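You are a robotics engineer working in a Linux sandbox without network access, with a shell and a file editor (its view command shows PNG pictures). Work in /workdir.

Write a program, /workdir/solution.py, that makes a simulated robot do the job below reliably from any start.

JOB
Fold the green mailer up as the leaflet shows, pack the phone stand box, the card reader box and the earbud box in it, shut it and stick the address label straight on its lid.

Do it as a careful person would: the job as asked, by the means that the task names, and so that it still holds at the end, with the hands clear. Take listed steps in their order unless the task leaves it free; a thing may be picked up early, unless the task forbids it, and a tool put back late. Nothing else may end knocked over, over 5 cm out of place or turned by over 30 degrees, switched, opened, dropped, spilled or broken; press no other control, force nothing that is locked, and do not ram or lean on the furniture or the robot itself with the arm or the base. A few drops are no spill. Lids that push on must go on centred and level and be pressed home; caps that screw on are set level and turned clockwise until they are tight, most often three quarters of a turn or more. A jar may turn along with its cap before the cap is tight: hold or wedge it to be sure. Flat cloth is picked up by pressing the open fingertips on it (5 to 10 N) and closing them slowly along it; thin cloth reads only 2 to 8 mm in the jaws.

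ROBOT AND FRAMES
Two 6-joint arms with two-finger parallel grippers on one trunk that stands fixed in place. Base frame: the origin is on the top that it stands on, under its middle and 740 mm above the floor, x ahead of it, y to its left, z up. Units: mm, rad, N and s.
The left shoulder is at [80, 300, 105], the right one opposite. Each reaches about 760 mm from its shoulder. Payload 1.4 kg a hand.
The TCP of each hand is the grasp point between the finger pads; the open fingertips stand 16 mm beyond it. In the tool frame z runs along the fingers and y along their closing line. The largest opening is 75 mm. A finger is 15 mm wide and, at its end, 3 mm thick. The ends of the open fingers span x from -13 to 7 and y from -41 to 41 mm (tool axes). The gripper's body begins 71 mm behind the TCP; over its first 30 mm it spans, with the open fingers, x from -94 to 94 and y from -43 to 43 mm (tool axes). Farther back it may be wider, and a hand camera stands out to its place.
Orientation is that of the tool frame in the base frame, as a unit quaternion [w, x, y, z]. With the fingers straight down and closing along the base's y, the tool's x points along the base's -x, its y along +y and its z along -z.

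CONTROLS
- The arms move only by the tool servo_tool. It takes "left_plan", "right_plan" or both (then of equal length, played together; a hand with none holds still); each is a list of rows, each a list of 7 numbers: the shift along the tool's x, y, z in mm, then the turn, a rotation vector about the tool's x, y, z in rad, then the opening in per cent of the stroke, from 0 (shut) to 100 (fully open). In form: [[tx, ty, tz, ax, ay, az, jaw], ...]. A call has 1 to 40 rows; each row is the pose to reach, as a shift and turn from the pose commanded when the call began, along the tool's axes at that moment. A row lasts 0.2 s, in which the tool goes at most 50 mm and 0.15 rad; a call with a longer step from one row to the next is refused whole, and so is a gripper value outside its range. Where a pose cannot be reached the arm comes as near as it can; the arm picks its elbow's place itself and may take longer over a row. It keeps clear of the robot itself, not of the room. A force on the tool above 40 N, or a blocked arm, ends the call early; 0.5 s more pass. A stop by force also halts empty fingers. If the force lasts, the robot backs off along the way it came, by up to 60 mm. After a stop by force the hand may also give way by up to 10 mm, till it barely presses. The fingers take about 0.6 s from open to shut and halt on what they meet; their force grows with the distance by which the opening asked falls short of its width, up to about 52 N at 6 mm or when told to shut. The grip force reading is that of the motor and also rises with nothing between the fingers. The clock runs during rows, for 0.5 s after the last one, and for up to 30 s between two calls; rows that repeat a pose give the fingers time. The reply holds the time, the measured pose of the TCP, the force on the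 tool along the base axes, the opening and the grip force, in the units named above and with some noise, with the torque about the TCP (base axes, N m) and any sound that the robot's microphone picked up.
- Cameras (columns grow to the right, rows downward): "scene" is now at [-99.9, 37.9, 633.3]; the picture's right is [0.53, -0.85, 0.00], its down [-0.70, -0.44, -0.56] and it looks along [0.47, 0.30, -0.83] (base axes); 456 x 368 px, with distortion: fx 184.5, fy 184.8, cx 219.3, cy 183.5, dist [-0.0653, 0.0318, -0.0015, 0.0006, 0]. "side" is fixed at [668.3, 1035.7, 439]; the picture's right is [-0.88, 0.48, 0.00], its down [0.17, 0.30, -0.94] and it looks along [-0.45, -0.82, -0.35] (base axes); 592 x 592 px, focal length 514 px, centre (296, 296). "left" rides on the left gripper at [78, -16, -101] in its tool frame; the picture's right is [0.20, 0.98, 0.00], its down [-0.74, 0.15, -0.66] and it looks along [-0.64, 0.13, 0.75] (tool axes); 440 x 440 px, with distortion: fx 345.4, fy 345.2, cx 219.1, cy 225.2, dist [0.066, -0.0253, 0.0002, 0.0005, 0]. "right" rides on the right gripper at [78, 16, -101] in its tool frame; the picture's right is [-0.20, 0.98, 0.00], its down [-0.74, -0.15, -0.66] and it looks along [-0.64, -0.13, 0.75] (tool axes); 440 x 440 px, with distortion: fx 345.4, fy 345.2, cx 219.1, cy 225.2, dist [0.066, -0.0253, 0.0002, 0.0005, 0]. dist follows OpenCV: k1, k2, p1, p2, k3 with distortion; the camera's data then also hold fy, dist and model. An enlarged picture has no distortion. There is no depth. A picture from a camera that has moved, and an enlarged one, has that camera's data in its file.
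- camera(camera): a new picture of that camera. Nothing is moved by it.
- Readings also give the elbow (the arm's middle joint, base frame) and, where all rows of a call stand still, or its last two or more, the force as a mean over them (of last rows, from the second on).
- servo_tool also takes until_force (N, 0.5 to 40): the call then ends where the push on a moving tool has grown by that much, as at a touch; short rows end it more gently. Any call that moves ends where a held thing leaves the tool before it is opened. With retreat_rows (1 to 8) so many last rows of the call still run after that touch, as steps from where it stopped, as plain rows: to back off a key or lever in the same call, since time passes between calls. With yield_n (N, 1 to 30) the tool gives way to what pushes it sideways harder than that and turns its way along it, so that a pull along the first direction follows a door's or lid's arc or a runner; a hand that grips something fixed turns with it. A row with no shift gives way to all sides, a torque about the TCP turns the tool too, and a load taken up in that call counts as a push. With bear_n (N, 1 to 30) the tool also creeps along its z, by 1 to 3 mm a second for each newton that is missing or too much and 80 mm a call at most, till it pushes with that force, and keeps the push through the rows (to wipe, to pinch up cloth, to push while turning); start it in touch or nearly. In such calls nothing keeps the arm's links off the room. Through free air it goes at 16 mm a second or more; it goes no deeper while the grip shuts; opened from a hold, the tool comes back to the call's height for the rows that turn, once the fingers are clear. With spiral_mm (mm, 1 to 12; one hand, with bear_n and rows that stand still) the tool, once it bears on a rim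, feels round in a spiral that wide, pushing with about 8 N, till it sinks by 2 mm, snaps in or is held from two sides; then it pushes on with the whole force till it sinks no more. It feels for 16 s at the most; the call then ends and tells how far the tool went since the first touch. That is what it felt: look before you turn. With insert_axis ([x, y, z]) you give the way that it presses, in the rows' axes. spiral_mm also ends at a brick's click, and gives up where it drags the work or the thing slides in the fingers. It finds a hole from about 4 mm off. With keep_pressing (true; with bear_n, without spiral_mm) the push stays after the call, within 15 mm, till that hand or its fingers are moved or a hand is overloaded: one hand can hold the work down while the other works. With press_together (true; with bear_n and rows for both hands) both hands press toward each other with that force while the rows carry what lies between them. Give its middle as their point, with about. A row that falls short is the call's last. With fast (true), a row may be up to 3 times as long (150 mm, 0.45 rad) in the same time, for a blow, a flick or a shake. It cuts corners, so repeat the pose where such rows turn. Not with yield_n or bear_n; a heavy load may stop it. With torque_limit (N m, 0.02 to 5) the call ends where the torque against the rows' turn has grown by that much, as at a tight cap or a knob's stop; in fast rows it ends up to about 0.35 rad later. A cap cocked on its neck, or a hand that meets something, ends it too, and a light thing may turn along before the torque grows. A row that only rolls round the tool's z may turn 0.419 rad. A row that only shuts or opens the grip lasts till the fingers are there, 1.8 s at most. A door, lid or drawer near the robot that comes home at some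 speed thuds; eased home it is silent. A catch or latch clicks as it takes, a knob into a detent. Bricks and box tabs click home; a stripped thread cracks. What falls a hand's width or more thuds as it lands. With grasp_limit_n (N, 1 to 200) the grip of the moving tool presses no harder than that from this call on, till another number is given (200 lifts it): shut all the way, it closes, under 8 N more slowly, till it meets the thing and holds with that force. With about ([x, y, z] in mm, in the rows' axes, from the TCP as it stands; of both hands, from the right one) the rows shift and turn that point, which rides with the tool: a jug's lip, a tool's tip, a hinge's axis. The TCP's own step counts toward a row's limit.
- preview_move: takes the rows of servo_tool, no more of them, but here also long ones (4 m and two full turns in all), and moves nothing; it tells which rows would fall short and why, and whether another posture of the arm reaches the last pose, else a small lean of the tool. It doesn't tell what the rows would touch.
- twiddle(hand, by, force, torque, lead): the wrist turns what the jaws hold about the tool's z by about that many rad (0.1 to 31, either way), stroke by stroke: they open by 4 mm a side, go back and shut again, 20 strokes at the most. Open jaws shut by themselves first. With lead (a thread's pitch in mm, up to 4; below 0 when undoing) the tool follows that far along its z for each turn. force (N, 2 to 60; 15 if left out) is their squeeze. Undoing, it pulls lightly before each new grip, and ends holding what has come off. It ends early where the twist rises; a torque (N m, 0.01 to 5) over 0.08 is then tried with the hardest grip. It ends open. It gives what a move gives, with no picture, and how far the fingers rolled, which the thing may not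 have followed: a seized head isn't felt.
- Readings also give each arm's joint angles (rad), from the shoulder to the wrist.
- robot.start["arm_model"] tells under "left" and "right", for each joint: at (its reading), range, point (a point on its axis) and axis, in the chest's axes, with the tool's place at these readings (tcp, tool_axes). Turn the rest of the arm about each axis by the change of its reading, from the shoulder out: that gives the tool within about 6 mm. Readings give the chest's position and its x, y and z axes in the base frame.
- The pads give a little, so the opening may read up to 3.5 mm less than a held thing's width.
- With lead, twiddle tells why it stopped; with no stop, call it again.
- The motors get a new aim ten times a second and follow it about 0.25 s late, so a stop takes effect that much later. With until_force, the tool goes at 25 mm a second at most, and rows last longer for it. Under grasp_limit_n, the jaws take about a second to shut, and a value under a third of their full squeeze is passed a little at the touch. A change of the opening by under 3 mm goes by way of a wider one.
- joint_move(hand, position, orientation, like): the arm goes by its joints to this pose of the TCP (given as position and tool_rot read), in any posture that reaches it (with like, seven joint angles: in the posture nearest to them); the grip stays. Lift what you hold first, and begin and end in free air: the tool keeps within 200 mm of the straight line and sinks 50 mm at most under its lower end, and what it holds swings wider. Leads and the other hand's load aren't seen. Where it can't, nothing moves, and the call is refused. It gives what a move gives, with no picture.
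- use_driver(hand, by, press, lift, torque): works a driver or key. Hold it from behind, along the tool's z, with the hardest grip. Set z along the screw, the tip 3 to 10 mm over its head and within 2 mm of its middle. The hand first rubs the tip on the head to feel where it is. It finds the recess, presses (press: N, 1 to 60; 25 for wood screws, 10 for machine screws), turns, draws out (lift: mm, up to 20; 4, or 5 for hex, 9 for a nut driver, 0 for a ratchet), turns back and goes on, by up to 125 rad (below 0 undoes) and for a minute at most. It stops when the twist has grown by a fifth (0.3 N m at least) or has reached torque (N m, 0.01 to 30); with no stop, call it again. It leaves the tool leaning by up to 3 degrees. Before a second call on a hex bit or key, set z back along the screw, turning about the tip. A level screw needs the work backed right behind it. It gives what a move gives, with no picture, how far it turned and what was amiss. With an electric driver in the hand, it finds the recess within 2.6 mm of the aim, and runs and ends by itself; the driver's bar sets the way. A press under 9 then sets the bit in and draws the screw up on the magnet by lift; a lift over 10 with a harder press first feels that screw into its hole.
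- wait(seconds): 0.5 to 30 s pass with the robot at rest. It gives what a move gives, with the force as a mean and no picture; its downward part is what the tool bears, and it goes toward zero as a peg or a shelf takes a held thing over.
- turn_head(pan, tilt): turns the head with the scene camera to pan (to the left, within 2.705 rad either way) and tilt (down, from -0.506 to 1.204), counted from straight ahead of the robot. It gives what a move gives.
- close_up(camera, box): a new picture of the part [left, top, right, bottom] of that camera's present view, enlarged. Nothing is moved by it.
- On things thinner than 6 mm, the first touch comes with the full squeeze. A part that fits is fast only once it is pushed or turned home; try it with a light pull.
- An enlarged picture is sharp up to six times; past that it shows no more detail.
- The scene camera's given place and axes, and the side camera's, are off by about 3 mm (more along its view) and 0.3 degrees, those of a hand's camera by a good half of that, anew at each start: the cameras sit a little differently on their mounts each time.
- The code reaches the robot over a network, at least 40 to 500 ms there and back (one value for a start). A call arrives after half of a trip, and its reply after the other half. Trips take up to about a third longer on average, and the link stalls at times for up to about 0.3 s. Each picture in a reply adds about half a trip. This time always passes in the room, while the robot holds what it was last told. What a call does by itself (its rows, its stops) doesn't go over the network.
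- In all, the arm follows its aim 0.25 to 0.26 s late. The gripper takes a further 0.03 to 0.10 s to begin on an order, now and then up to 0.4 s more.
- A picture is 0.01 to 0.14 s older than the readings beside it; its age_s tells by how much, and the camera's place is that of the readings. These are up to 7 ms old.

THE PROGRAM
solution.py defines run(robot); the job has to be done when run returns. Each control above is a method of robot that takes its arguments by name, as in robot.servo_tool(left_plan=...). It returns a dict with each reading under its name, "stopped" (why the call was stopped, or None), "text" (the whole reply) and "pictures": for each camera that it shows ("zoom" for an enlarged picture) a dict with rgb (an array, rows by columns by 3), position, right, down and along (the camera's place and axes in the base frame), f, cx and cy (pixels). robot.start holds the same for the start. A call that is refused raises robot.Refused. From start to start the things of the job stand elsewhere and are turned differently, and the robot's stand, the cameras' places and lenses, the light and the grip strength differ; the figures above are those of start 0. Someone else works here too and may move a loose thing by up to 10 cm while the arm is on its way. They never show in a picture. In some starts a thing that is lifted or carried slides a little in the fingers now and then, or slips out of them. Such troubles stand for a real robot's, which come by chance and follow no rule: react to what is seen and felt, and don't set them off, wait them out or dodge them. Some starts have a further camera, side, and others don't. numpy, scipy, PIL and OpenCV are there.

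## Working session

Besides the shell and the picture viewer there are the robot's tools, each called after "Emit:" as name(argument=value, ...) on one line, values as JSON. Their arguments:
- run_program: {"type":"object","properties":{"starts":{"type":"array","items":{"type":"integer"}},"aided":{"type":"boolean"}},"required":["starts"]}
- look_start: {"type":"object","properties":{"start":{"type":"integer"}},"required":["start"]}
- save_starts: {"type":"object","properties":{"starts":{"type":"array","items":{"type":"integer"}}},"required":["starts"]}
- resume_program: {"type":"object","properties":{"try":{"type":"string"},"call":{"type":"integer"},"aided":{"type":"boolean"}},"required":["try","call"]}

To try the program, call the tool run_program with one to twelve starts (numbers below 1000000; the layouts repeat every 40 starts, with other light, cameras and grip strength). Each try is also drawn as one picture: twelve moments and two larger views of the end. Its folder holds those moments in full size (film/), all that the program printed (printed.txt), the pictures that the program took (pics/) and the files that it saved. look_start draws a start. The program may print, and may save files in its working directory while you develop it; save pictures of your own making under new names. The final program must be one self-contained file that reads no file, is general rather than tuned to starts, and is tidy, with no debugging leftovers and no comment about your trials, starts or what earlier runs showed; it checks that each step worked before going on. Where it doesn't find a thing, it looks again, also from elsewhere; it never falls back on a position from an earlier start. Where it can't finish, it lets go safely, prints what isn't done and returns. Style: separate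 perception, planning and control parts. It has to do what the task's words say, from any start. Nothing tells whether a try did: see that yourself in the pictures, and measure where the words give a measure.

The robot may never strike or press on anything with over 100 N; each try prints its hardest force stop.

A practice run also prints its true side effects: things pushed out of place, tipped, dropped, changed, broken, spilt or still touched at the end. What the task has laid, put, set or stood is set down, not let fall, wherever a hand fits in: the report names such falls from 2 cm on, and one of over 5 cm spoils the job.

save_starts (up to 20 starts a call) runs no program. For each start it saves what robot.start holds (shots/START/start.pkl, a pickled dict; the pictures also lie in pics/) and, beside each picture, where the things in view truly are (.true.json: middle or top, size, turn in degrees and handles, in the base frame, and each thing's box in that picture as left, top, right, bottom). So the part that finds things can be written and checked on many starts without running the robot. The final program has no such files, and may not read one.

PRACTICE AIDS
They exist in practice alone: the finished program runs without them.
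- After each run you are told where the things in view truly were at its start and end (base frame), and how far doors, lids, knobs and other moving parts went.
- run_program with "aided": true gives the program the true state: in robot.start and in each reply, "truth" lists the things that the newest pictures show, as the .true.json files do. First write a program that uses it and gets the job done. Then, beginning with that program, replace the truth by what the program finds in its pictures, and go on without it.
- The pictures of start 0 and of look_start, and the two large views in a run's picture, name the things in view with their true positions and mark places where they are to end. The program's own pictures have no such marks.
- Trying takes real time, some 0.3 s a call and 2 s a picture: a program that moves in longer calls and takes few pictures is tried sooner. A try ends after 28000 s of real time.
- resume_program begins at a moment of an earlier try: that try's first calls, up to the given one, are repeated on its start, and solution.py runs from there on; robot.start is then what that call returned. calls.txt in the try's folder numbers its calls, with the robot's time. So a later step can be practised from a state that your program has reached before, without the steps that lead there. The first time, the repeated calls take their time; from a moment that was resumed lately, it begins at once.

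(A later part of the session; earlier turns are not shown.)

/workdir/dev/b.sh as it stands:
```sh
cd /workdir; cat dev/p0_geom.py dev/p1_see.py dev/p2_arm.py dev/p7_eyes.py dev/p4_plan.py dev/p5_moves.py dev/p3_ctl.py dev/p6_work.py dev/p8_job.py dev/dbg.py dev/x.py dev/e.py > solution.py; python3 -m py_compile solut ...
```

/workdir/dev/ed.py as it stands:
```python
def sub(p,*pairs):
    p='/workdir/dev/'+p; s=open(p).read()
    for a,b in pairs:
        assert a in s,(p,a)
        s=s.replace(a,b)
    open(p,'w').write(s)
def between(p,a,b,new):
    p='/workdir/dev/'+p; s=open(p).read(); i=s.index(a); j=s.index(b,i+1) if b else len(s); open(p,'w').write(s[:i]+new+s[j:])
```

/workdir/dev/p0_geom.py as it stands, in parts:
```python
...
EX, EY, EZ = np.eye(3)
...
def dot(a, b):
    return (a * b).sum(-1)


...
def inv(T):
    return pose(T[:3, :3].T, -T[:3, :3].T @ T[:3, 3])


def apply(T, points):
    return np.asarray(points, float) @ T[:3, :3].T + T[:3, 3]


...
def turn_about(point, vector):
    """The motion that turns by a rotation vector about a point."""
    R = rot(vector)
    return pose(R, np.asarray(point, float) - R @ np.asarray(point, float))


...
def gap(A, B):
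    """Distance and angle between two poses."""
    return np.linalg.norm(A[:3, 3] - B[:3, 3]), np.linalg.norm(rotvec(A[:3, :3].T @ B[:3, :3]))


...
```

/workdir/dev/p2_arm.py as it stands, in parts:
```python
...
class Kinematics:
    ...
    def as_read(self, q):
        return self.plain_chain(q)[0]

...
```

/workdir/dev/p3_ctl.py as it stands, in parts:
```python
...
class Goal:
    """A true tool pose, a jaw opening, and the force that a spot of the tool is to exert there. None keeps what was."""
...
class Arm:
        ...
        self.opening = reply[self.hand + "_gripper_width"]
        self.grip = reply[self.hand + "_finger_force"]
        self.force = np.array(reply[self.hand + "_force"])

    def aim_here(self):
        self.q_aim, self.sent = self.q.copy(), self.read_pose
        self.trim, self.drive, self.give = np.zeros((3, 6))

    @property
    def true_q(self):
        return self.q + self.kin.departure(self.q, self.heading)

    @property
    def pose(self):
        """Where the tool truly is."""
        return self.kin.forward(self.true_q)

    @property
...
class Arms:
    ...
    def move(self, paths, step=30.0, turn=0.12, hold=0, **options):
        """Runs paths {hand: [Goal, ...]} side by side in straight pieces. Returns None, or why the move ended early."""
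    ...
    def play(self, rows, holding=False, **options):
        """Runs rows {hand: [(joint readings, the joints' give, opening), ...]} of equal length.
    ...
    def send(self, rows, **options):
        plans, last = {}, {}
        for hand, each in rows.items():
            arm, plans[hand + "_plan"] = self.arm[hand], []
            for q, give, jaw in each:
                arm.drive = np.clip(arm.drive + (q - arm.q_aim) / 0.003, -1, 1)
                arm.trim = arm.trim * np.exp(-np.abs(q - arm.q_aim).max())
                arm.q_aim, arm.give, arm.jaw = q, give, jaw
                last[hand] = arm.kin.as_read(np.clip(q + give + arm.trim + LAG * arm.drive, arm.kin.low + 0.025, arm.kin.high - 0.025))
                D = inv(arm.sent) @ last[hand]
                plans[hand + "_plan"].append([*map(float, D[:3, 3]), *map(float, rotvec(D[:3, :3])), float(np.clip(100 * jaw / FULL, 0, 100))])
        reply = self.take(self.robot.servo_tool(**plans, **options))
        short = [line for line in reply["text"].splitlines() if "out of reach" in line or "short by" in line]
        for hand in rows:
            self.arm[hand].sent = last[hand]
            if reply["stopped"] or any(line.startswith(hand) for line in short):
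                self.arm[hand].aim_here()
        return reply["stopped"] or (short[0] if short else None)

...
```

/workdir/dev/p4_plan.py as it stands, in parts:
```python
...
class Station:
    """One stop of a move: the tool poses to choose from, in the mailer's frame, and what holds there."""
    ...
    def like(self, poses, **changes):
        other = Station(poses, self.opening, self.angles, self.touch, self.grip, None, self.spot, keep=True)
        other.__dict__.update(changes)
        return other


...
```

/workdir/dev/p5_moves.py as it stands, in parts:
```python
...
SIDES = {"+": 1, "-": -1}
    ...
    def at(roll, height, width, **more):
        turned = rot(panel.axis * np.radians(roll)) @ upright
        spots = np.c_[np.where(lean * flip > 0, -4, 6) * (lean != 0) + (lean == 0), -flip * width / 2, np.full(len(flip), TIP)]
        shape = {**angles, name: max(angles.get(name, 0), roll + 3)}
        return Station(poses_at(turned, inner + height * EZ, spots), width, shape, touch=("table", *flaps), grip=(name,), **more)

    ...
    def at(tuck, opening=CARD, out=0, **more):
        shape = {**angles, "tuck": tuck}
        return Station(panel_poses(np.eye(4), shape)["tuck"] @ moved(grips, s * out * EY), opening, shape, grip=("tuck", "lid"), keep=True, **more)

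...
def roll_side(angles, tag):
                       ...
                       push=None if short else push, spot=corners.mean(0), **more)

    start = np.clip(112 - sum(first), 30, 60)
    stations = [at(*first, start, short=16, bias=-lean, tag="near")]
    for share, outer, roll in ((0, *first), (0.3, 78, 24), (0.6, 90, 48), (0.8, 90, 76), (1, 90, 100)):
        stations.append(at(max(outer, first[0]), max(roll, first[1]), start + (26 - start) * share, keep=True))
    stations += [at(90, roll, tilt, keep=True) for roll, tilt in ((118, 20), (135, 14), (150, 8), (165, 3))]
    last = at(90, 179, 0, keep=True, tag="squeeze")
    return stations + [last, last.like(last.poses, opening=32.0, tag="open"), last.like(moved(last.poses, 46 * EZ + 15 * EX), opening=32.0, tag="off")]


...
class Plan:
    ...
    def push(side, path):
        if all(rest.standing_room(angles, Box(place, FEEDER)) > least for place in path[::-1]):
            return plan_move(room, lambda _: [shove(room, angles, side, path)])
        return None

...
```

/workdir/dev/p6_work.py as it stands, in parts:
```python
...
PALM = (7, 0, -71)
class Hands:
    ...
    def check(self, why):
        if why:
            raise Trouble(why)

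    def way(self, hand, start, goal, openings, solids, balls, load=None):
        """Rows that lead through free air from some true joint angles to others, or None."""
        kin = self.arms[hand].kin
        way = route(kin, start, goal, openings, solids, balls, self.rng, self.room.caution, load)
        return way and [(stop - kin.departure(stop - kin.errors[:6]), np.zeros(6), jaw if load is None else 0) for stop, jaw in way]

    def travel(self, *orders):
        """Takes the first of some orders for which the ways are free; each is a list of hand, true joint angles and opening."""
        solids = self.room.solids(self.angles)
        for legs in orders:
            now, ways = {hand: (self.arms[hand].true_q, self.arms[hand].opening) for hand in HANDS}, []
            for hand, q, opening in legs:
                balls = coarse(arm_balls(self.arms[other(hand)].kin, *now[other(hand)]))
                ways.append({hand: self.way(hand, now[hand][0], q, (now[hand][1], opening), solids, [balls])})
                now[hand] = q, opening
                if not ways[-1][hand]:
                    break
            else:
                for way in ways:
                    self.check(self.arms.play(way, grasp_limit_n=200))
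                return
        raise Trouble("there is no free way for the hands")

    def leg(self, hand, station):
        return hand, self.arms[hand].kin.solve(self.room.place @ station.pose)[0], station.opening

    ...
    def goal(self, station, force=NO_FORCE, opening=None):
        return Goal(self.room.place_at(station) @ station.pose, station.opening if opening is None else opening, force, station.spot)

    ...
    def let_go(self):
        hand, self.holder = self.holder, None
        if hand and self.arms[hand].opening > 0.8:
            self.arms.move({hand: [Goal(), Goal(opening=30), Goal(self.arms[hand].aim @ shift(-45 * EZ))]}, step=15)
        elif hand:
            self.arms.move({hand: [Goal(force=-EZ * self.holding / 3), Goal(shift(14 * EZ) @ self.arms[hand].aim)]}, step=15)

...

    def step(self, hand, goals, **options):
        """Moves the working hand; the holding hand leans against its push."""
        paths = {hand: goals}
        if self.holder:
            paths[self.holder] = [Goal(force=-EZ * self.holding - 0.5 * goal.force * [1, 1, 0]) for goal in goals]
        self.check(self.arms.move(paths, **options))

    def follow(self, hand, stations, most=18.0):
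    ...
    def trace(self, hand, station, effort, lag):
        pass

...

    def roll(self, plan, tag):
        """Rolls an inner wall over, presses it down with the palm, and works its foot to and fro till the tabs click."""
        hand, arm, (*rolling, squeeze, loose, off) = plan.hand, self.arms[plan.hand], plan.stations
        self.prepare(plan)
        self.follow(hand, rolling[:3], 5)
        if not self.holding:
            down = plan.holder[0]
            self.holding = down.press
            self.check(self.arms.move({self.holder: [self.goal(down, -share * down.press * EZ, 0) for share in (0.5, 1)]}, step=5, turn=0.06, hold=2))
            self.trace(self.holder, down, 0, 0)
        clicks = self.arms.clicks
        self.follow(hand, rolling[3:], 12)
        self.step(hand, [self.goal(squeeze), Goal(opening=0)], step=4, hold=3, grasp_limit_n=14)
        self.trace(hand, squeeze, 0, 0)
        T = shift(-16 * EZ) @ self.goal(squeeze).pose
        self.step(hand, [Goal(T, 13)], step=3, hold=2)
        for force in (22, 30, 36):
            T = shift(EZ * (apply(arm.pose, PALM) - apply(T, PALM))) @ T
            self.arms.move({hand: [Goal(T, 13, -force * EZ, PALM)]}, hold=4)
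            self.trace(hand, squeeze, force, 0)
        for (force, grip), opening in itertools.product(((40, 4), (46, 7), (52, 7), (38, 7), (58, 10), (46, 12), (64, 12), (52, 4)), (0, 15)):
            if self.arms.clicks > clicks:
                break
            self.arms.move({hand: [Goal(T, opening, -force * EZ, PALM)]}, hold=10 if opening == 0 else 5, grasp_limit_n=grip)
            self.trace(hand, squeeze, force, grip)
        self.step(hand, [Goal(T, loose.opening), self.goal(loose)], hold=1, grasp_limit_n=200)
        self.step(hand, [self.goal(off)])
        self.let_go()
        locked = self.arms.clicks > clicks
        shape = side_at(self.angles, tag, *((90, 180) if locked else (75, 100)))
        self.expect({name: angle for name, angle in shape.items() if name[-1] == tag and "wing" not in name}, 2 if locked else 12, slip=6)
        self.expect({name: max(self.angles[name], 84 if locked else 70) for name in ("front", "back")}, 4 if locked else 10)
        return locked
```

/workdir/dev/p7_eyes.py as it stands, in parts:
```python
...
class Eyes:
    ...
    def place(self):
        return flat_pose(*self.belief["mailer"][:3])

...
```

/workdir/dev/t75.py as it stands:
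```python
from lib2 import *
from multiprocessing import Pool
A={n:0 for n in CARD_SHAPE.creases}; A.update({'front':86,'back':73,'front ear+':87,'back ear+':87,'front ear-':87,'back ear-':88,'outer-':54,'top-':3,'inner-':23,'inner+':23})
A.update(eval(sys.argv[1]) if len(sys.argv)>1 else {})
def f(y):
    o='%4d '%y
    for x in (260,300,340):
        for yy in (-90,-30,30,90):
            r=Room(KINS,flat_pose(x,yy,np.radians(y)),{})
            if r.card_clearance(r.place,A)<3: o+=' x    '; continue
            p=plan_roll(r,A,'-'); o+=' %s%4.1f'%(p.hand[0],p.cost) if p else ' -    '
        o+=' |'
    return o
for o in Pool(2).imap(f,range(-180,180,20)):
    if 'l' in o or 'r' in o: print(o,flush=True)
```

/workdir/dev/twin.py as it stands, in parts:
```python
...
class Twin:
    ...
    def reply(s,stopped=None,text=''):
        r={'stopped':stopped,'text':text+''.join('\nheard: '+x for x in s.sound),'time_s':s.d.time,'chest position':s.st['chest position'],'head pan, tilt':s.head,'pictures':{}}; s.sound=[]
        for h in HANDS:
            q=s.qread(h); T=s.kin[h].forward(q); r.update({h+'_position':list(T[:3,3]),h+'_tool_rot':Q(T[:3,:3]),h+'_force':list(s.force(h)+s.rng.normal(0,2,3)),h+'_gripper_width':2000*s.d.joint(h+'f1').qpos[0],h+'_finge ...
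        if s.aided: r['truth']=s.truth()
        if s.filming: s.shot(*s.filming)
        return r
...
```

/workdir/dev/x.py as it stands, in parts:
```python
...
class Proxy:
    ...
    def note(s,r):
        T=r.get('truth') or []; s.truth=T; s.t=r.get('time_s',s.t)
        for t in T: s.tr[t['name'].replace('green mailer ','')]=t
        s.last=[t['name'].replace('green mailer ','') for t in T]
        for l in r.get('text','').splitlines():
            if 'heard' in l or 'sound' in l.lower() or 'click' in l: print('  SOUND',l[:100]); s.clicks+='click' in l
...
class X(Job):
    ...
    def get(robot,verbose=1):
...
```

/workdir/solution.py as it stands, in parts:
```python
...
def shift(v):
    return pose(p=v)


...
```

```bash
cd /workdir; sed -n '/DONE roll-/,$p' runs/077_start25/log.txt | cut -c1-200 | sed 's/M\[.*t[0-9] //' | grep -v '^   see' | head -64; sed -n '72,135p' dev/p5_moves.py | grep -n "def curl_side" -A22; grep -n "def curl_side" -A20 dev/p5_moves.py;  grep -n "def fold_ear" -A16 dev/p5_moves.py
```

```text
DONE roll- call 579 t=1133 [314. -22.] -161 front=85 back=90 tuck=2 fe+=57 be+=84 outer+=10 inner+=63 fe-=90 be-=90 outer-=89 top-=81 inner-=99
PLAN right 2.8 b180 d38 -> b-108 d38 hold [  0. -29.]b98 d64
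  feel -1.4
  down [  1 -37   2] e [ 1 -7 -4] f0 l0.0 w0.1 g44 [ 1 -2 23] fe+=59 be+=82
   [ -4 123  43] e [-31  -7  22] f0 l-23.5 w0.0 g44 [4 3 0] fe+=75 be+=82
   [ -5 123  44] e [-31  -7  23] f0 l-23.7 w0.0 g44 [4 2 0] fe+=74 be+=82
   [-12 111  46] e [-30  -4  24] f0 l-10.8 w0.0 g44 [4 0 1] fe+=76 be+=82
   [-12 107  48] e [-30  -8  26] f0 l-14.6 w0.0 g44 [ 6 -1 -1] fe+=59
   [-18  93  48] e [-32  -5  27] f0 l-0.5 w0.0 g44 [ 5  0 -2] fe+=59 be+=105
   [-17  76  48] e [-32  -6  28] f0 l10.8 w0.0 g44 [ 4 -1  0] fe+=59 be+=126
   [-11  69  49] e [-26 -13  29] f5 l2.0 w0.0 g44 [3 0 1] fe+=59 be+=123
   [ 0 54 48] e [-23 -12  29] f6 l11.4 w0.0 g44 [ 4 -2  0] fe+=59 be+=82
   [13 48 46] e [-11 -18  28] f11 l-2.0 w0.0 g44 [4 0 0] fe+=59 be+=82
   [14 47 46] e [ -9 -18  27] f10 l-3.3 w0.0 g44 [-2  1  2] fe+=59 be+=82
   [12 47 46] e [-12 -18  28] f8 l-1.6 w0.0 g44 [ 5 -2  0] fe+=59 be+=82
   [11 48 46] e [-12 -18  27] f8 l-1.6 w0.0 g44 [2 0 1] fe+=59 be+=82
FIX {'front ear+': '1>51'}
turn_ear: the front ear+ panel did not stay folded
PLAN right 2.6 b-162 d38 -> b-108 d38 hold [  0. -29.]b98 d64
  feel -1.5
  down [  1 -36   2] e [ 0 -6 -4] f0 l0.0 w0.1 g44 [ 2 -2 21] fe+=51 be+=76
   [  1 129  43] e [-29  -5  21] f0 l-23.9 w0.0 g44 [ 4  2 -1] fe+=61 be+=76 outer+=12
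   [  0 129  44] e [-30  -5  22] f0 l-24.4 w0.0 g44 [ 3  2 -1] fe+=60 be+=76 outer+=12
   [-10 112  49] e [-29  -7  27] f0 l-16.0 w0.0 g44 [5 2 0] fe+=58 outer+=12
   [-10 112  48] e [-29  -7  25] f0 l-16.0 w0.0 g44 [3 1 0] fe+=58 outer+=12
   [-17  96  49] e [-31  -5  27] f0 l-2.0 w0.0 g43 [ 3 -1 -1] fe+=58 be+=101 outer+=12
   [-18  79  48] e [-33  -4  27] f0 l12.0 w0.0 g44 [ 4 -1  0] fe+=58 be+=123 outer+=12
   [-9 70 48] e [-24 -13  28] f5 l0.3 w0.0 g44 [-2  1 -2] fe+=58 be+=122 outer+=12
   [ 0 52 47] e [-23 -13  28] f5 l10.5 w0.0 g44 [ 4 -1  0] fe+=58 outer+=12
   [10 49 46] e [-13 -17  26] f10 l0.5 w0.0 g44 [-2  1  1] fe+=58 outer+=12
   [12 48 46] e [-12 -17  27] f10 l0.5 w0.0 g43 [-1  1  0] fe+=58 outer+=12
DONE againf call 632 t=1229 [315. -22.] -161 front=84 back=88 tuck=2 fe+=58 be+=77 outer+=9 inner+=62 fe-=90 be-=90 outer-=89 top-=81 inner-=99
PLAN right 0.6 b-131 d64 -> b-112 d51 hold [  0. -19.]b98 d64
  feel -1.8
  down [ -1 -25   2] e [-2 -6 -4] f0 l0.0 w0.1 g43 [ 2 -3 23] top+=2 inner+=62
  near [-15 203  65] e [-13  -6   8] f0 l0.0 w0.0 g44 [-2  2  0] be+=71 inner+=62
   [-15 189  69] e [-13  -8  11] f3 l-10.9 w0.0 g44 [-4  4  0] be+=71 top+=3 inner+=68
   [-15 192  68] e [-13  -5  10] f0 l-8.2 w0.0 g44 [-5  2  1] be+=71 top+=3 inner+=66
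   [-15 191  68] e [-13  -6  10] f3 l-9.0 w0.0 g44 [-3  2 -2] be+=71 top+=3 inner+=66
   [-16 192  69] e [-14  -5  11] f0 l-8.0 w0.0 g44 [-4  2  0] be+=71 top+=3 inner+=66
   [-14 190  66] e [-12  -6  11] f3 l-9.2 w0.0 g44 [-2  3  1] be+=71 top+=3 inner+=66
   [-15 190  66] e [-12  -6  10] f0 l-8.7 w0.0 g44 [ 2  0 -2] be+=71 top+=3 inner+=66
   [-14 180  72] e [-14  -7  13] f0 l-9.9 w0.0 g44 [ 5 -3 -1] be+=71 outer+=11 top+=4 inner+=75
   [-15 179  73] e [-15  -8  14] f0 l-11.0 w0.0 g44 [ 5 -3 -1] be+=71 outer+=11 top+=4 inner+=76
   [-14 153  98] e [-14  -6  16] f0 l-3.1 w0.0 g44 [-5  4  0] be+=71 top+=3 inner+=63
   [-15 119 113] e [-15  -4  19] f0 l6.7 w0.0 g44 [-5  2  2] be+=71 inner+=63
   [-14 117 111] e [-14  -6  17] f8 l3.9 w0.0 g44 [-3  2  0] be+=71 inner+=63
   [-11  85 107] e [-11  -4  12] f12 l7.2 w0.0 g44 [-5  2  1] fe+=56 be+=71 inner+=63
   [-11  85 105] e [-11  -4  11] f18 l5.7 w0.0 g44 [-4  2  1] fe+=56 be+=71 inner+=63
   [-11  85 105] e [-11  -5  10] f18 l5.2 w0.0 g44 [-4  3  1] fe+=56 be+=71 inner+=63
   [-11  85 105] e [-11  -5  10] f18 l5.2 w0.0 g44 [-4  1  1] fe+=56 be+=71 inner+=63
   [-11  84 105] e [-11  -5  10] f18 l5.2 w0.0 g44 [-3  2  0] fe+=56 be+=71 inner+=63
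curl: the outer+ panel did not stay folded
PLAN right 0.6 b-131 d64 -> b-112 d51 hold [  0. -19.]b98 d64
  feel -1.5
  down [  0 -25   2] e [ 0 -5 -4] f0 l0.0 w0.1 g44 [ 2 -3 21] top+=3 inner+=63
  near [-17 201  71] e [-17  -4  11] f0 l0.0 w0.0 g44 [1 0 0] inner+=63
   [-12 186  74] e [-12  -6  13] f3 l-8.9 w0.0 g44 [-5  3  0] top+=3 inner+=70
   [-14 188  73] e [-14  -4  12] f0 l-6.2 w0.0 g44 [-1  1 -1] top+=3 inner+=69
   [-14 187  73] e [-14  -5  12] f3 l-7.5 w0.0 g44 [-2  1  0] top+=3 inner+=69
   [-14 188  73] e [-14  -4  11] f0 l-6.2 w0.0 g44 [0 1 1] top+=3 inner+=69
   [-14 187  71] e [-14  -4  11] f3 l-6.7 w0.0 g44 [-1  0  3] top+=3 inner+=69
   [-15 188  71] e [-15  -3  11] f0 l-5.6 w0.0 g44 [ 4 -2 -1] top+=3 inner+=69
   [-17 182  71] e [-17  -4  12] f0 l-5.5 w0.0 g44 [ 4 -3  0] outer+=11 top+=4 inner+=73
142:def curl_side(angles, tag):
143-    """Pushes a lifted inner wall over till it takes the outer wall up with it."""
144-    name, s = "inner" + tag, SIDES[tag]
145-    first = angles.get("outer" + tag, 0), angles.get("top" + tag, 0) + angles.get(name, 0)
146-    stations = drawn_back(poke(name, angles, (0, s * (240 - BITE)), short=12, by_edge=True, grip=(), tag="near"), 40)
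147-    for outer, roll, y in ((0, 0, 240 - BITE), (2, 36, 240 - BITE), (6, 50, 221), (15, 55, 214), (37, 44, 210), (60, 38, 208), (80, 35, 208)):
148-        shape = side_at(angles, tag, max(outer, first[0]), max(roll, first[1]))
149-        stations.append(poke(name, shape, (0, s * y), by_edge=y > 215))
150-    return stations
151-
152-
153-def drawn_back(station, by):
154-    """A station and, before it, the same tool poses drawn back along the fingers."""
155-    first = station.like(moved(station.poses, -by * station.poses[:, :3, 2]), bias=station.bias, keep=False, tag="above")
156-    return [first, station.like(station.poses, tag=station.tag)]
157-
158-
159-def fold_back(angles, along, reach):
160-    """Folds the creased back wall far over by pushing on the lid just beyond its crease; the lid leads a little."""
161-    contact, first, name = (-reach, along), angles["back"], "lid" if reach > 128 else "back"
162-    stations = drawn_back(poke(name, angles, contact, short=8, tag="near"), 50)
169:def fold_ear(angles, name, goal=138.0):
170-    """Pushes an ear round, low down, where the push hardly bends its wall; past square it also draws the ear from the wall."""
171-    flat, first = (78 * (1 if "front" in name else -1), 147 * SIDES[name[-1]]), angles.get(name, 0)
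172-    stations = [poke(name, angles, flat, short=16, tag="near")]
173-    for a in np.linspace(first, goal, 2 + int((goal - first) / 22)):
174-        stations.append(poke(name, {**angles, name: a}, flat))
175-        pull = panel_poses(np.eye(4), stations[-1].angles)[name][:3, :3] @ [np.sign(flat[0]) * -0.6, SIDES[name[-1]], 0]
176-        stations[-1].poses = moved(stations[-1].poses, np.interp(a, (70, 130), (0, 5)) * pull)
177-    return stations
178-
179-
180-def fold_wing(angles, name, goal):
181-    """Pushes a wing round; the lid gives a little to the push."""
182-    flat, first = (-180, 134 * SIDES[name[-1]]), angles.get(name, 0)
183-    stations = [poke(name, angles, flat, short=16, tag="near"), poke(name, angles, flat)]
184-    for a in np.linspace(first, goal, 2 + int((goal - first) / 22))[1:]:
185-        stations.append(poke(name, {**angles, name: a, "lid": angles.get("lid", 0) + 7 * np.cos(np.radians(a))}, flat))
```

```bash
cd /workdir/dev; cat > e1.py <<'E'
from ed import *
sub('p3_ctl.py',('''        for hand in rows:
            self.arm[hand].sent = last[hand]
            if reply["stopped"] or any(line.startswith(hand) for line in short):
                self.arm[hand].aim_here()
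''','''        for hand, arm in self.arm.items():
            arm.sent = last.get(hand, arm.sent)
            if reply["stopped"] or any(line.startswith(hand) for line in short):
                arm.aim_here()
'''),('''    @property
    def true_q(self):''','''    def regain(self):
        """In free air: where the tool rests far from its aim, the robot's own aim is not the one on record."""
        meant = self.kin.as_read(self.q_aim)
        if np.dot(gap(meant, self.read_pose), (1, 100)) > 9:
            print("   REGAIN", self.hand, np.round(gap(meant, self.read_pose), 3))
            self.sent = self.read_pose @ inv(meant) @ self.sent
            return True
        return False

    @property
    def true_q(self):'''))
sub('p6_work.py',('''                for way in ways:
                    self.check(self.arms.play(way, grasp_limit_n=200))
                return''','''                for way in ways:
                    self.pass_along(way, grasp_limit_n=200)
                return'''),
('''    def leg(self, hand, station):''','''    def pass_along(self, way, **options):
        """Runs a way through free air, and sees that the hand ends where it leads."""
        self.check(self.arms.play(way, **options))
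        for hand, rows in way.items():
            if self.arms[hand].regain():
                self.check(self.arms.play({hand: rows[-1:] * 2}))

    def leg(self, hand, station):'''),
('''    def step(self, hand, goals, **options):
        """Moves the working hand; the holding hand leans against its push."""
        paths = {hand: goals}
        if self.holder:
            paths[self.holder] = [Goal(force=-EZ * self.holding - 0.5 * goal.force * [1, 1, 0]) for goal in goals]
        self.check(self.arms.move(paths, **options))
''','''    def try_step(self, hand, goals, **options):
        """Moves the working hand; the holding hand leans against its push. Returns None, or why the move ended early."""
        paths = {hand: goals}
        if self.holder:
            paths[self.holder] = [Goal(force=-EZ * self.holding - 0.5 * goal.force * [1, 1, 0]) for goal in goals]
        return self.arms.move(paths, **options)

    def step(self, hand, goals, **options):
        self.check(self.try_step(hand, goals, **options))
'''),
("self.arms.move({hand: [Goal(T, 13, -force * EZ, PALM)]}, hold=4)","self.try_step(hand, [Goal(T, 13, -force * EZ, PALM)], hold=4)"),
("((40, 4), (46, 7), (52, 7), (38, 7), (58, 10), (46, 12), (64, 12), (52, 4))","((44, 12), (44, 16), (50, 20), (38, 12), (56, 25), (46, 16), (62, 30), (42, 20))"),
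("self.arms.move({hand: [Goal(T, opening, -force * EZ, PALM)]}, hold=10 if opening == 0 else 5, grasp_limit_n=grip)","self.try_step(hand, [Goal(T, opening, -force * EZ, PALM)], hold=8 if opening == 0 else 5, grasp_limit_n=grip)"),
("for force in (22, 30, 36):","for force in (22, 32, 42):"))
sub('x.py',("        for l in r.get('text','').splitlines():","        if r.get('stopped'): print('  STOP',r['stopped'][:70])\n        for l in r.get('text','').splitlines():"))
E
python3 e1.py; cd ..; sh dev/b.sh; grep -n "def as_read" -A8 dev/p2_arm.py
```

```text
50:    def as_read(self, q):
51-        return self.plain_chain(q)[0]
52-
53-    def plain_chain(self, q):
54-        q = np.asarray(q, float)
55-        a, b, c, d, e, f = np.moveaxis(q[..., None], -2, 0)
56-        out = np.cos(a) * EX - self.side * np.sin(a) * EY
57-        across = np.cross(EZ, out)
58-
```

Emit:
resume_program(try="058_start25", call=501, aided=true)

```text
start 25: the program ran to its end; ended at 1162 s after 88 calls; force stops 0; side effects: order left inner is still touched; picture: runs/078_start25/film.png
truly, at the start (base frame, mm): green mailer middle [312.0, 292.0, 2.0], turned 55.0 degrees; phone stand box middle [265.0, -29.0, 9.0], turned -42.0 degrees; green mailer inside top [309.0, 295.0, 3.0], turned 55.0 degrees; card reader box middle [85.0, 73.0, 9.0], turned 162.0 degrees; earbud box middle [311.0, -148.0, 10.0], turned -135.0 degrees; address label middle [118.0, 618.0, 75.0], turned 120.0 degrees; green mailer front wall middle [389.0, 239.0, 2.0], turned to 0.0 degrees (shut 90.0, open 0.0); green mailer right front ear middle [461.0, 344.0, 2.0], turned to -0.0 degrees (shut 90.0, open 0.0); green mailer right outer wall middle [390.0, 404.0, 2.0], turned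 to 0.0 degrees (shut 90.0, open 0.0); green mailer right wall top middle [411.0, 433.0, 2.0], turned to 0.0 degrees (shut 90.0, open 0.0); green mailer right inner wall middle [431.0, 462.0, 2.0], turned to 0.0 degrees (shut 90.0, open 0.0); green mailer back wall middle [235.0, 346.0, 2.0], turned to -0.0 degrees (shut 90.0, open 0.0); green mailer right back ear middle [309.0, 450.0, 2.0], turned to 0.0 degrees (shut 90.0, open 0.0); green mailer left front ear middle [316.0, 135.0, 2.0], turned to -0.0 degrees (shut 90.0, open 0.0); green mailer left outer wall middle [235.0, 181.0, 2.0], turned to 0.0 degrees (shut 90.0, open 0.0); green mailer left wall top middle [214.0, 151.0, 2.0], turned to 0.0 degrees (shut 90.0, open 0.0)
truly, at the end (base frame, mm): green mailer middle [304.0, -34.0, 2.0], turned -71.0 degrees; phone stand box middle [273.0, 644.0, 9.0], turned 44.0 degrees; green mailer inside top [308.0, -32.0, 3.0], turned -71.0 degrees; card reader box middle [277.0, -325.0, 9.0], turned 179.0 degrees; earbud box middle [369.0, 717.0, 10.0], turned -45.0 degrees; address label middle [118.0, 618.0, 75.0], turned 120.0 degrees; green mailer left inner wall middle [270.0, 63.0, 69.0], turned to 74.8 degrees (shut 90.0, open 0.0); green mailer left wall top middle [260.0, 93.0, 62.0], turned to 36.6 degrees (shut 90.0, open 0.0); green mailer left outer wall middle [265.0, 79.0, 30.0], turned to 61.0 degrees (shut 90.0, open 0.0); green mailer left front ear middle [236.0, 50.0, 35.0], turned to 87.8 degrees (shut 90.0, open 0.0); green mailer left back ear middle [310.0, 75.0, 38.0], turned to 89.0 degrees (shut 90.0, open 0.0); green mailer right front ear middle [303.0, -156.0, 34.0], turned to 56.4 degrees (shut 90.0, open 0.0); green mailer left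 lid wing middle [352.0, 106.0, 124.0], turned to -1.4 degrees (shut 90.0, open 0.0); green mailer right inner wall middle [364.0, -206.0, 47.0], turned to 61.5 degrees (shut 90.0, open 0.0); green mailer right outer wall middle [348.0, -161.0, 8.0], turned to 11.1 degrees (shut 90.0, open 0.0); green mailer front wall middle [244.0, -55.0, 34.0], turned to 85.5 degrees (shut 90.0, open 0.0)
truly, parts that move: green mailer front wall turns from 90 (shut) to 0 (open) degrees: 0 at the start, 0 to 90 on the way, 85.5 at the end; green mailer right front ear turns from 90 (shut) to 0 (open) degrees: -0 at the start, -0 to 56.9 on the way, 56.4 at the end; green mailer right outer wall turns from 90 (shut) to 0 (open) degrees: 0 at the start, 0 to 11.8 on the way, 11.1 at the end; green mailer right wall top turns from 90 (shut) to 0 (open) degrees: 0 at the start, 0 to 2.2 on the way, 2.1 at the end; green mailer right inner wall turns from 90 (shut) to 0 (open) degrees: 0 at the start, 0 to 62 on the way, 61.5 at the end; green mailer back wall turns from 90 (shut) to 0 (open) degrees: -0 at the start, -0 to 62.5 on the way, 62.5 at the end; green mailer right back ear turns from 90 (shut) to 0 (open) degrees: 0 at the start, 0 to 137.5 on the way, 81.3 at the end; green mailer left front ear turns from 90 (shut) to 0 (open) degrees: -0 at the start, -0 to 90 on the way, 87.8 at the end
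Trouble('the tabs did not click')
```

```bash
cd /workdir; grep 'DONE\|FAIL\|: \|SOUND\|squeeze\|TRUE\|FIX\|STOP\|REGAIN' runs/078_start25/log.txt | cut -c1-200 | sed 's/M\[.*t[0-9] //'
```

```text
  TRUE front=85 back=55 fe+=57 be+=35 outer+=12 top+=2 inner+=62 fe-=87 inner-=22
DONE again0 call 523 t=1028 [287.  62.] -30 front=86 back=58 fe+=58 be+=76 outer+=11 inner+=63 fe-=85 be-=87 outer-=51 top-=3 inner-=22
   REGAIN left [7.78 0.04]
  squeeze [-26 -91  45] e [-2  3 11] f0 l0.0 w14.4 g11 [ 1 -6  4] be+=88 fe-=90 outer-=90 top-=35 inner-=130
  squeeze [-26 -92  37] e [-2  2  3] f22 l0.0 w13.3 g6 [-1  1  0] be+=89 fe-=90 outer-=90 top-=44 inner-=126
  squeeze [-25 -92  36] e [-1  2  2] f32 l0.0 w13.2 g5 [-1  2  0] be+=89 fe-=90 outer-=90 top-=45 inner-=126
  STOP stopped in row 5 (left hand): the held thing left the tool; the comman
  squeeze [-24 -93  27] e [ 0  1 -8] f42 l0.0 w13.1 g4 [-2  3  7] be+=89 fe-=90 outer-=90 top-=49 inner-=125
  squeeze [-22 -95  24] e [  2  -1 -11] f44 l12.0 w8.5 g21 [-3  1  4] be+=89 fe-=90 outer-=90 top-=58 inner-=121
  squeeze [-15 -97  19] e [  9  -3 -15] f44 l12.0 w14.7 g1 [-1 -1  2] be+=89 fe-=90 outer-=90 top-=57 inner-=121
  squeeze [-15 -95  20] e [  9  -1 -15] f44 l16.0 w8.2 g32 [-1 -1  4] be+=89 fe-=90 outer-=90 top-=58 inner-=121
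  squeeze [-15 -96  19] e [  9  -2 -15] f44 l16.0 w15.6 g0 [-1 -1  4] be+=89 fe-=90 outer-=90 top-=58 inner-=119
  squeeze [-15 -96  19] e [  9  -2 -16] f50 l20.0 w8.6 g22 [0 4 8] be+=89 fe-=90 outer-=90 top-=59 inner-=121
  squeeze [-14 -94  19] e [ 10   0 -16] f50 l20.0 w14.3 g0 [-1  3  7] be+=89 fe-=90 outer-=90 top-=58 inner-=117
  squeeze [-14 -95  20] e [ 10  -1 -15] f38 l12.0 w9.0 g10 [-1 -1  0] be+=89 fe-=90 outer-=90 top-=61 inner-=119
  squeeze [-13 -98  19] e [ 11  -4 -15] f38 l12.0 w14.9 g1 [-1 -2  0] be+=89 fe-=90 outer-=90 top-=59 inner-=120
  squeeze [-13 -96  18] e [ 11  -2 -16] f56 l25.0 w8.5 g38 [-1  3 12] be+=89 fe-=90 outer-=90 top-=60 inner-=120
  squeeze [-14 -94  18] e [ 10   0 -16] f56 l25.0 w15.5 g0 [-1  0 11] be+=89 fe-=90 outer-=90 top-=59 inner-=115
  squeeze [-14 -96  19] e [ 10  -2 -16] f46 l16.0 w8.4 g30 [0 0 3] be+=89 fe-=90 outer-=90 top-=61 inner-=118
  squeeze [-14 -96  18] e [ 10  -2 -16] f46 l16.0 w14.7 g0 [-1 -1  3] be+=89 fe-=90 outer-=90 top-=60 inner-=116
  squeeze [-13 -97  17] e [ 11  -3 -17] f62 l30.0 w8.6 g26 [ 0  3 16] be+=89 fe-=90 outer-=90 top-=61 inner-=118
  squeeze [-13 -94  18] e [ 11   0 -17] f62 l30.0 w14.4 g0 [ 0  2 13] be+=89 fe-=90 outer-=90 top-=62 inner-=112
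  squeeze [-14 -97  18] e [ 10  -3 -17] f42 l20.0 w8.6 g37 [-1 -1  3] be+=89 fe-=90 outer-=90 top-=65 inner-=115
  squeeze [-13 -96  18] e [ 11  -2 -16] f42 l20.0 w14.6 g0 [-1  0  4] be+=89 fe-=90 outer-=90 top-=64 inner-=113
lock_side: the tabs did not click
    try: s.attempt(f,*a,tries=tries)
<run_path>.Trouble: the tabs did not click
```

```bash
cd /workdir/dev; cat > e1.py <<'E'
from ed import *
sub('p3_ctl.py',('(1, 100)) > 9:','(1, 100)) > 22:'))
between('p6_work.py','''        T = shift(-16 * EZ) @ self.goal(squeeze).pose''','''        self.step(hand, [Goal(T, loose.opening)''','''        T, effort = shift(-12 * EZ) @ self.goal(squeeze).pose, 18.0
        for force, grip in ((20, 12), (20, 16), (25, 20), (18, 12), (30, 25), (24, 16), (33, 30), (22, 20)):
            for _ in range(6):
                self.try_step(hand, [Goal(T, 15, -effort * EZ, PALM)], step=3, hold=4)
                self.trace(hand, squeeze, effort, force)
                if self.arms.clicks > clicks or abs(arm.force[2] - force - 2) < 4:
                    break
                effort = np.clip(effort + np.clip(1.2 * (force + 2 - arm.force[2]), -12, 16), 10, 110)
            for opening in (0, 15):
                if self.arms.clicks == clicks:
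                    self.try_step(hand, [Goal(T, opening, -effort * EZ, PALM)], hold=6, grasp_limit_n=grip)
                    self.trace(hand, squeeze, effort, grip)
            if self.arms.clicks > clicks:
                break
''')
E
python3 e1.py; cd ..; sh dev/b.sh; grep -n "T, effort = " -B3 -A22 solution.py | tail -12
```

```text
2818-                    self.trace(hand, squeeze, effort, grip)
2819-            if self.arms.clicks > clicks:
2820-                break
2821-        self.step(hand, [Goal(T, loose.opening), self.goal(loose)], hold=1, grasp_limit_n=200)
2822-        self.step(hand, [self.goal(off)])
2823-        self.let_go()
2824-        locked = self.arms.clicks > clicks
2825-        shape = side_at(self.angles, tag, *((90, 180) if locked else (75, 100)))
2826-        self.expect({name: angle for name, angle in shape.items() if name[-1] == tag and "wing" not in name}, 2 if locked else 12, slip=6)
2827-        self.expect({name: max(self.angles[name], 84 if locked else 70) for name in ("front", "back")}, 4 if locked else 10)
2828-        return locked
2829-
```

Emit:
resume_program(try="058_start25", call=501, aided=true)

```text
start 25: the program ran to its end; ended at 1191 s after 96 calls; force stops 0; side effects: none; picture: runs/079_start25/film.png
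truly, at the start (base frame, mm): green mailer middle [312.0, 292.0, 2.0], turned 55.0 degrees; phone stand box middle [265.0, -29.0, 9.0], turned -42.0 degrees; green mailer inside top [309.0, 295.0, 3.0], turned 55.0 degrees; card reader box middle [85.0, 73.0, 9.0], turned 162.0 degrees; earbud box middle [311.0, -148.0, 10.0], turned -135.0 degrees; address label middle [118.0, 618.0, 75.0], turned 120.0 degrees; green mailer front wall middle [389.0, 239.0, 2.0], turned to 0.0 degrees (shut 90.0, open 0.0); green mailer right front ear middle [461.0, 344.0, 2.0], turned to -0.0 degrees (shut 90.0, open 0.0); green mailer right outer wall middle [390.0, 404.0, 2.0], turned to 0.0 degrees (shut 90.0, open 0.0); green mailer right wall top middle [411.0, 433.0, 2.0], turned to 0.0 degrees (shut 90.0, open 0.0); green mailer right inner wall middle [431.0, 462.0, 2.0], turned to 0.0 degrees (shut 90.0, open 0.0); green mailer back wall middle [235.0, 346.0, 2.0], turned to -0.0 degrees (shut 90.0, open 0.0); green mailer right back ear middle [309.0, 450.0, 2.0], turned to 0.0 degrees (shut 90.0, open 0.0); green mailer left front ear middle [316.0, 135.0, 2.0], turned to -0.0 degrees (shut 90.0, open 0.0); green mailer left outer wall middle [235.0, 181.0, 2.0], turned to 0.0 degrees (shut 90.0, open 0.0); green mailer left wall top middle [214.0, 151.0, 2.0], turned to 0.0 degrees (shut 90.0, open 0.0)
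truly, at the end (base frame, mm): green mailer middle [305.0, -34.0, 2.0], turned -70.0 degrees; phone stand box middle [273.0, 644.0, 9.0], turned 44.0 degrees; green mailer inside top [309.0, -33.0, 3.0], turned -70.0 degrees; card reader box middle [277.0, -325.0, 9.0], turned 179.0 degrees; earbud box middle [369.0, 717.0, 10.0], turned -45.0 degrees; address label middle [118.0, 618.0, 75.0], turned 120.0 degrees; green mailer left inner wall middle [270.0, 64.0, 69.0], turned to 70.2 degrees (shut 90.0, open 0.0); green mailer left wall top middle [259.0, 94.0, 61.0], turned to 42.0 degrees (shut 90.0, open 0.0); green mailer left outer wall middle [265.0, 79.0, 29.0], turned to 58.7 degrees (shut 90.0, open 0.0); green mailer left front ear middle [237.0, 49.0, 35.0], turned to 87.0 degrees (shut 90.0, open 0.0); green mailer left back ear middle [310.0, 74.0, 38.0], turned to 89.0 degrees (shut 90.0, open 0.0); green mailer right front ear middle [305.0, -157.0, 34.0], turned to 56.0 degrees (shut 90.0, open 0.0); green mailer left lid wing middle [350.0, 105.0, 124.0], turned to -1.4 degrees (shut 90.0, open 0.0); green mailer right inner wall middle [367.0, -206.0, 46.0], turned to 61.5 degrees (shut 90.0, open 0.0); green mailer right outer wall middle [351.0, -162.0, 8.0], turned to 10.6 degrees (shut 90.0, open 0.0); green mailer right back ear middle [379.0, -119.0, 38.0], turned to 80.6 degrees (shut 90.0, open 0.0)
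truly, parts that move: green mailer front wall turns from 90 (shut) to 0 (open) degrees: 0 at the start, 0 to 89.7 on the way, 85.8 at the end; green mailer right front ear turns from 90 (shut) to 0 (open) degrees: -0 at the start, -0 to 56.8 on the way, 56 at the end; green mailer right outer wall turns from 90 (shut) to 0 (open) degrees: 0 at the start, 0 to 11.8 on the way, 10.6 at the end; green mailer right wall top turns from 90 (shut) to 0 (open) degrees: 0 at the start, 0 to 2.2 on the way, 2.1 at the end; green mailer right inner wall turns from 90 (shut) to 0 (open) degrees: 0 at the start, 0 to 62 on the way, 61.5 at the end; green mailer back wall turns from 90 (shut) to 0 (open) degrees: -0 at the start, -0 to 62.1 on the way, 62.1 at the end; green mailer right back ear turns from 90 (shut) to 0 (open) degrees: 0 at the start, 0 to 135.9 on the way, 80.6 at the end; green mailer left front ear turns from 90 (shut) to 0 (open) degrees: -0 at the start, -0 to 91.9 on the way, 87 at the end
Trouble('the tabs did not click')
```

```bash
cd /workdir; grep 'DONE\|FAIL\|: \|SOUND\|squeeze\|TRUE\|FIX\|STOP\|REGAIN' runs/079_start25/log.txt | cut -c1-200 | sed 's/M\[.*t[0-9] //'
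```

```text
  TRUE front=85 back=55 fe+=57 be+=35 outer+=12 top+=2 inner+=62 fe-=87 inner-=22
DONE again0 call 523 t=1030 [287.  61.] -30 front=86 back=58 fe+=58 be+=82 outer+=11 inner+=63 fe-=86 be-=87 outer-=51 top-=4 inner-=22
  squeeze [-29 -92  39] e [-5  2  5] f0 l0.0 w15.5 g10 [0 1 3] outer+=8 fe-=90 be-=90 outer-=90 top-=36 inner-=130
  squeeze [-28 -97  24] e [ -4  -3 -11] f18 l20.0 w17.2 g2 [ 2 -4 16] fe-=90 be-=90 outer-=90 top-=58 inner-=120
  squeeze [-28 -98  22] e [ -4  -4 -12] f25 l20.0 w15.2 g2 [ 2 -3 18] fe-=90 be-=90 outer-=90 top-=68 inner-=112
  squeeze [-26 -97  22] e [ -2  -4 -12] f30 l20.0 w15.2 g2 [ 0 -1 19] fe-=90 be-=90 outer-=90 top-=69 inner-=111
  squeeze [-27 -96  22] e [ -3  -3 -12] f30 l12.0 w12.5 g7 [-1 -4 19] fe-=90 be-=90 outer-=90 top-=69 inner-=111
  squeeze [-28 -94  22] e [ -4   0 -13] f30 l12.0 w15.9 g8 [ 0 -4 17] fe-=90 be-=90 outer-=90 top-=71 inner-=104
  squeeze [-28 -94  22] e [ -4   0 -13] f30 l20.0 w15.8 g6 [ 0 -5 17] fe-=90 be-=90 outer-=90 top-=71 inner-=104
  squeeze [-28 -94  21] e [ -4   0 -13] f36 l20.0 w15.7 g6 [ 1 -4 22] fe-=90 be-=90 outer-=90 top-=71 inner-=104
  squeeze [-27 -94  21] e [ -3  -1 -14] f36 l16.0 w13.4 g12 [-2 -5 21] fe-=90 be-=90 outer-=90 top-=70 inner-=106
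  squeeze [-27 -93  21] e [ -3   0 -13] f36 l16.0 w16.5 g5 [ 0 -3 22] fe-=90 be-=90 outer-=89 top-=73 inner-=100
  squeeze [-27 -93  21] e [ -3   0 -13] f36 l25.0 w16.5 g5 [-1 -3 22] fe-=90 be-=90 outer-=89 top-=73 inner-=100
  squeeze [-27 -96  19] e [ -3  -2 -15] f42 l25.0 w16.5 g4 [ 1  0 24] fe-=90 be-=90 outer-=89 top-=73 inner-=100
  squeeze [-27 -94  18] e [ -3   0 -16] f42 l20.0 w14.2 g16 [ 0 -5 22] fe-=90 be-=90 outer-=90 top-=72 inner-=102
  squeeze [-27 -95  19] e [ -3  -1 -15] f42 l20.0 w14.6 g1 [ 0 -2 24] fe-=90 be-=90 outer-=90 top-=72 inner-=103
  squeeze [-27 -95  19] e [ -3  -1 -15] f42 l18.0 w14.6 g1 [ 1 -1 23] fe-=90 be-=90 outer-=90 top-=72 inner-=102
  squeeze [-27 -94  19] e [ -3   0 -16] f42 l12.0 w14.3 g8 [ 1 -2 23] fe-=90 be-=90 outer-=90 top-=71 inner-=103
  squeeze [-27 -93  19] e [ -3   1 -16] f42 l12.0 w18.2 g12 [ 2  0 23] fe-=90 be-=90 outer-=89 top-=78 inner-=92
  squeeze [-27 -93  19] e [ -3   1 -16] f42 l30.0 w17.9 g12 [ 2 -1 23] fe-=90 be-=90 outer-=89 top-=78 inner-=92
  squeeze [-27 -94  17] e [ -3   0 -17] f53 l30.0 w17.7 g9 [ 2  4 25] fe-=90 be-=90 outer-=89 top-=78 inner-=92
  squeeze [-27 -95  16] e [ -3  -1 -19] f62 l30.0 w17.6 g9 [ 1  0 28] fe-=90 be-=90 outer-=89 top-=78 inner-=92
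  squeeze [-26 -95  15] e [ -2  -1 -19] f67 l30.0 w17.6 g9 [ 1  4 34] fe-=90 be-=90 outer-=89 top-=78 inner-=92
  squeeze [-27 -95  16] e [ -3  -2 -19] f67 l25.0 w16.9 g22 [-1  1 35] fe-=90 be-=90 outer-=90 top-=76 inner-=94
  squeeze [-27 -96  15] e [ -3  -2 -19] f67 l25.0 w16.8 g20 [ 0  0 34] fe-=90 be-=90 outer-=90 top-=76 inner-=94
  squeeze [-27 -96  15] e [ -3  -2 -19] f67 l24.0 w16.5 g19 [ 0 -1 35] fe-=90 be-=90 outer-=90 top-=76 inner-=95
  squeeze [-27 -95  15] e [ -3  -1 -19] f56 l24.0 w16.1 g17 [ 0  3 26] fe-=90 be-=90 outer-=89 top-=76 inner-=96
  squeeze [-27 -95  16] e [ -3  -1 -19] f56 l16.0 w16.2 g16 [ 0  2 27] fe-=90 be-=90 outer-=89 top-=75 inner-=96
  squeeze [-26 -95  16] e [ -2  -2 -19] f56 l16.0 w16.1 g12 [-1 -2 27] fe-=90 be-=90 outer-=89 top-=75 inner-=97
  squeeze [-26 -95  16] e [ -2  -2 -19] f56 l33.0 w16.0 g11 [-2 -2 26] fe-=90 be-=90 outer-=89 top-=75 inner-=97
  squeeze [-26 -96  15] e [ -2  -2 -19] f67 l33.0 w15.9 g11 [ 0  4 34] fe-=90 be-=90 outer-=89 top-=75 inner-=97
  squeeze [-26 -96  15] e [ -2  -2 -19] f67 l30.0 w15.2 g27 [-1  1 35] fe-=90 be-=90 outer-=90 top-=73 inner-=99
  squeeze [-27 -97  16] e [ -3  -3 -18] f67 l30.0 w15.9 g6 [ 0 -4 32] fe-=90 be-=90 outer-=90 top-=72 inner-=101
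  squeeze [-27 -97  16] e [ -3  -3 -18] f67 l22.0 w15.9 g5 [-1 -4 31] fe-=90 be-=90 outer-=90 top-=72 inner-=101
  squeeze [-27 -97  16] e [ -3  -3 -18] f59 l22.0 w15.9 g6 [-1 -3 25] fe-=90 be-=90 outer-=90 top-=72 inner-=101
  squeeze [-27 -96  16] e [ -3  -2 -18] f59 l20.0 w15.2 g15 [-1 -1 28] fe-=92 be-=93 outer-=90 top-=71 inner-=101
  squeeze [-27 -97  16] e [ -3  -3 -19] f59 l20.0 w15.8 g6 [-1 -2 26] fe-=90 be-=90 outer-=90 top-=72 inner-=101
lock_side: the tabs did not click
    try: s.attempt(f,*a,tries=tries)
<run_path>.Trouble: the tabs did not click
```

```bash
cd /workdir/dev; cat > e1.py <<'E'
from ed import *
between('p6_work.py','''        T, effort = shift(-12 * EZ) @ self.goal(squeeze).pose, 18.0''','''        self.step(hand, [self.goal(off)])
        self.let_go()
        locked''','''        self.seat_tabs(hand, shift(-12 * EZ) @ self.goal(squeeze).pose, SIDES[tag] * self.room.place[:3, 0], clicks)
        self.step(hand, [Goal(opening=loose.opening), self.goal(loose)], hold=1)
''')
sub('p6_work.py',('''(*rolling, squeeze, loose, off)''','''(*rolling, squeeze, _, loose, off)'''),
('''        hand, arm, (*rolling, squeeze, _, loose, off) = plan.hand, self.arms[plan.hand], plan.stations''','''        hand, (*rolling, squeeze, _, loose, off) = plan.hand, plan.stations'''),
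('''    def roll(self, plan, tag):
        """Rolls an inner wall over, presses it down with the palm, and works its foot to and fro till the tabs click."""''',
'''    def seat_tabs(self, hand, T, axis, clicks):
        """Presses a rolled wall down with the palm and rocks the hand, which draws the tabs slowly to and fro across their slots."""
        arm, effort, tilt = self.arms[hand], 20.0, 0

        def rock():
            rocked = turn_about(apply(T, PALM), axis * np.radians(tilt)) @ T
            self.try_step(hand, [Goal(rocked, 15, -effort * EZ, PALM)], step=3, turn=0.008, hold=3, grasp_limit_n=200)
            self.trace(hand, Station((inv(self.room.place) @ T)[None], 0, {}, tag="squeeze"), effort, tilt)
            return self.arms.clicks > clicks

        for force, tilts in ((24, (4, 8)), (24, (4, 0, -3)), (29, (1, 5, 9, 12)), (29, (8, 4, 0, -4)), (33, (1, 6, 11, 14)), (21, (9, 4, -1, -6))):
            for _ in range(6):
                if rock():
                    return
                if abs(arm.force[2] - force) < 3:
                    break
                effort = np.clip(effort + np.clip(1.3 * (force - arm.force[2]), -12, 16), 10, 110)
            for tilt in tilts:
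                if rock():
                    return

    def roll(self, plan, tag):
        """Rolls an inner wall over and down. Tells whether its tabs clicked."""'''))
sub('p5_moves.py',('''    return stations + [last, last.like(''','''    return stations + [last, at(90, 179, -9, keep=True, tag="rocked"), last.like('''))
E
python3 e1.py; cd ..; sh dev/b.sh; grep -n "^class Station" -A22 dev/p4_plan.py | cut -c1-180; cd dev; python3 t75.py | cut -c1-90
```

```text
217:class Station:
218-    """One stop of a move: the tool poses to choose from, in the mailer's frame, and what holds there."""
219-
220-    def __init__(self, poses, opening, angles, touch=(), grip=(), push=None, spot=(0, 0, TIP), bias=0.0, tag=None, keep=False, press=0.0):
221-        self.poses, self.opening, self.angles = poses, opening, angles
222-        self.touch, self.grip, self.push, self.spot, self.tag = touch, grip, push, np.array(spot, float), tag
223-        self.bias = np.broadcast_to(bias, len(poses))
224-        self.keep = keep  # the choice made at the station before holds here too
225-        self.place = None  # where the mailer lies by then, if it is moved
226-        self.things = {}  # the things that have been moved by then
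227-        self.press = press  # how hard the fingertips are pressed down
228-        self.swing = 1.2  # how far a joint may turn on the way here
229-        self.pose = None
230-
231-    def like(self, poses, **changes):
232-        other = Station(poses, self.opening, self.angles, self.touch, self.grip, None, self.spot, keep=True)
233-        other.__dict__.update(changes)
234-        return other
235-
236-
237-class Room:
238-    """The arms' models, the mailer's place and the other things, as a plan sees them."""
239-
-180  l 2.3 -     -     -     | l 2.1 -     -     l 1.9 | l 1.7 l 1.8 l 1.7 l 1.6 |
-160  l 1.7 l 1.6 -     -     | l 1.5 l 1.6 l 1.9 l 2.4 | l 1.5 l 1.6 l 1.7 l 1.9 |
-140  -     -     -     -     | -     -     -     -     | -     -     l 1.7 l 1.7 |
 140  l 2.1 l 2.1 -     -     | l 1.6 l 1.7 l 2.0 l 2.0 | l 1.6 l 1.5 l 1.6 l 1.7 |
 160  -     -     l 2.5 l 1.9 | l 2.1 l 1.9 l 1.8 l 1.6 | l 1.6 l 1.6 l 1.6 l 1.5 |
```

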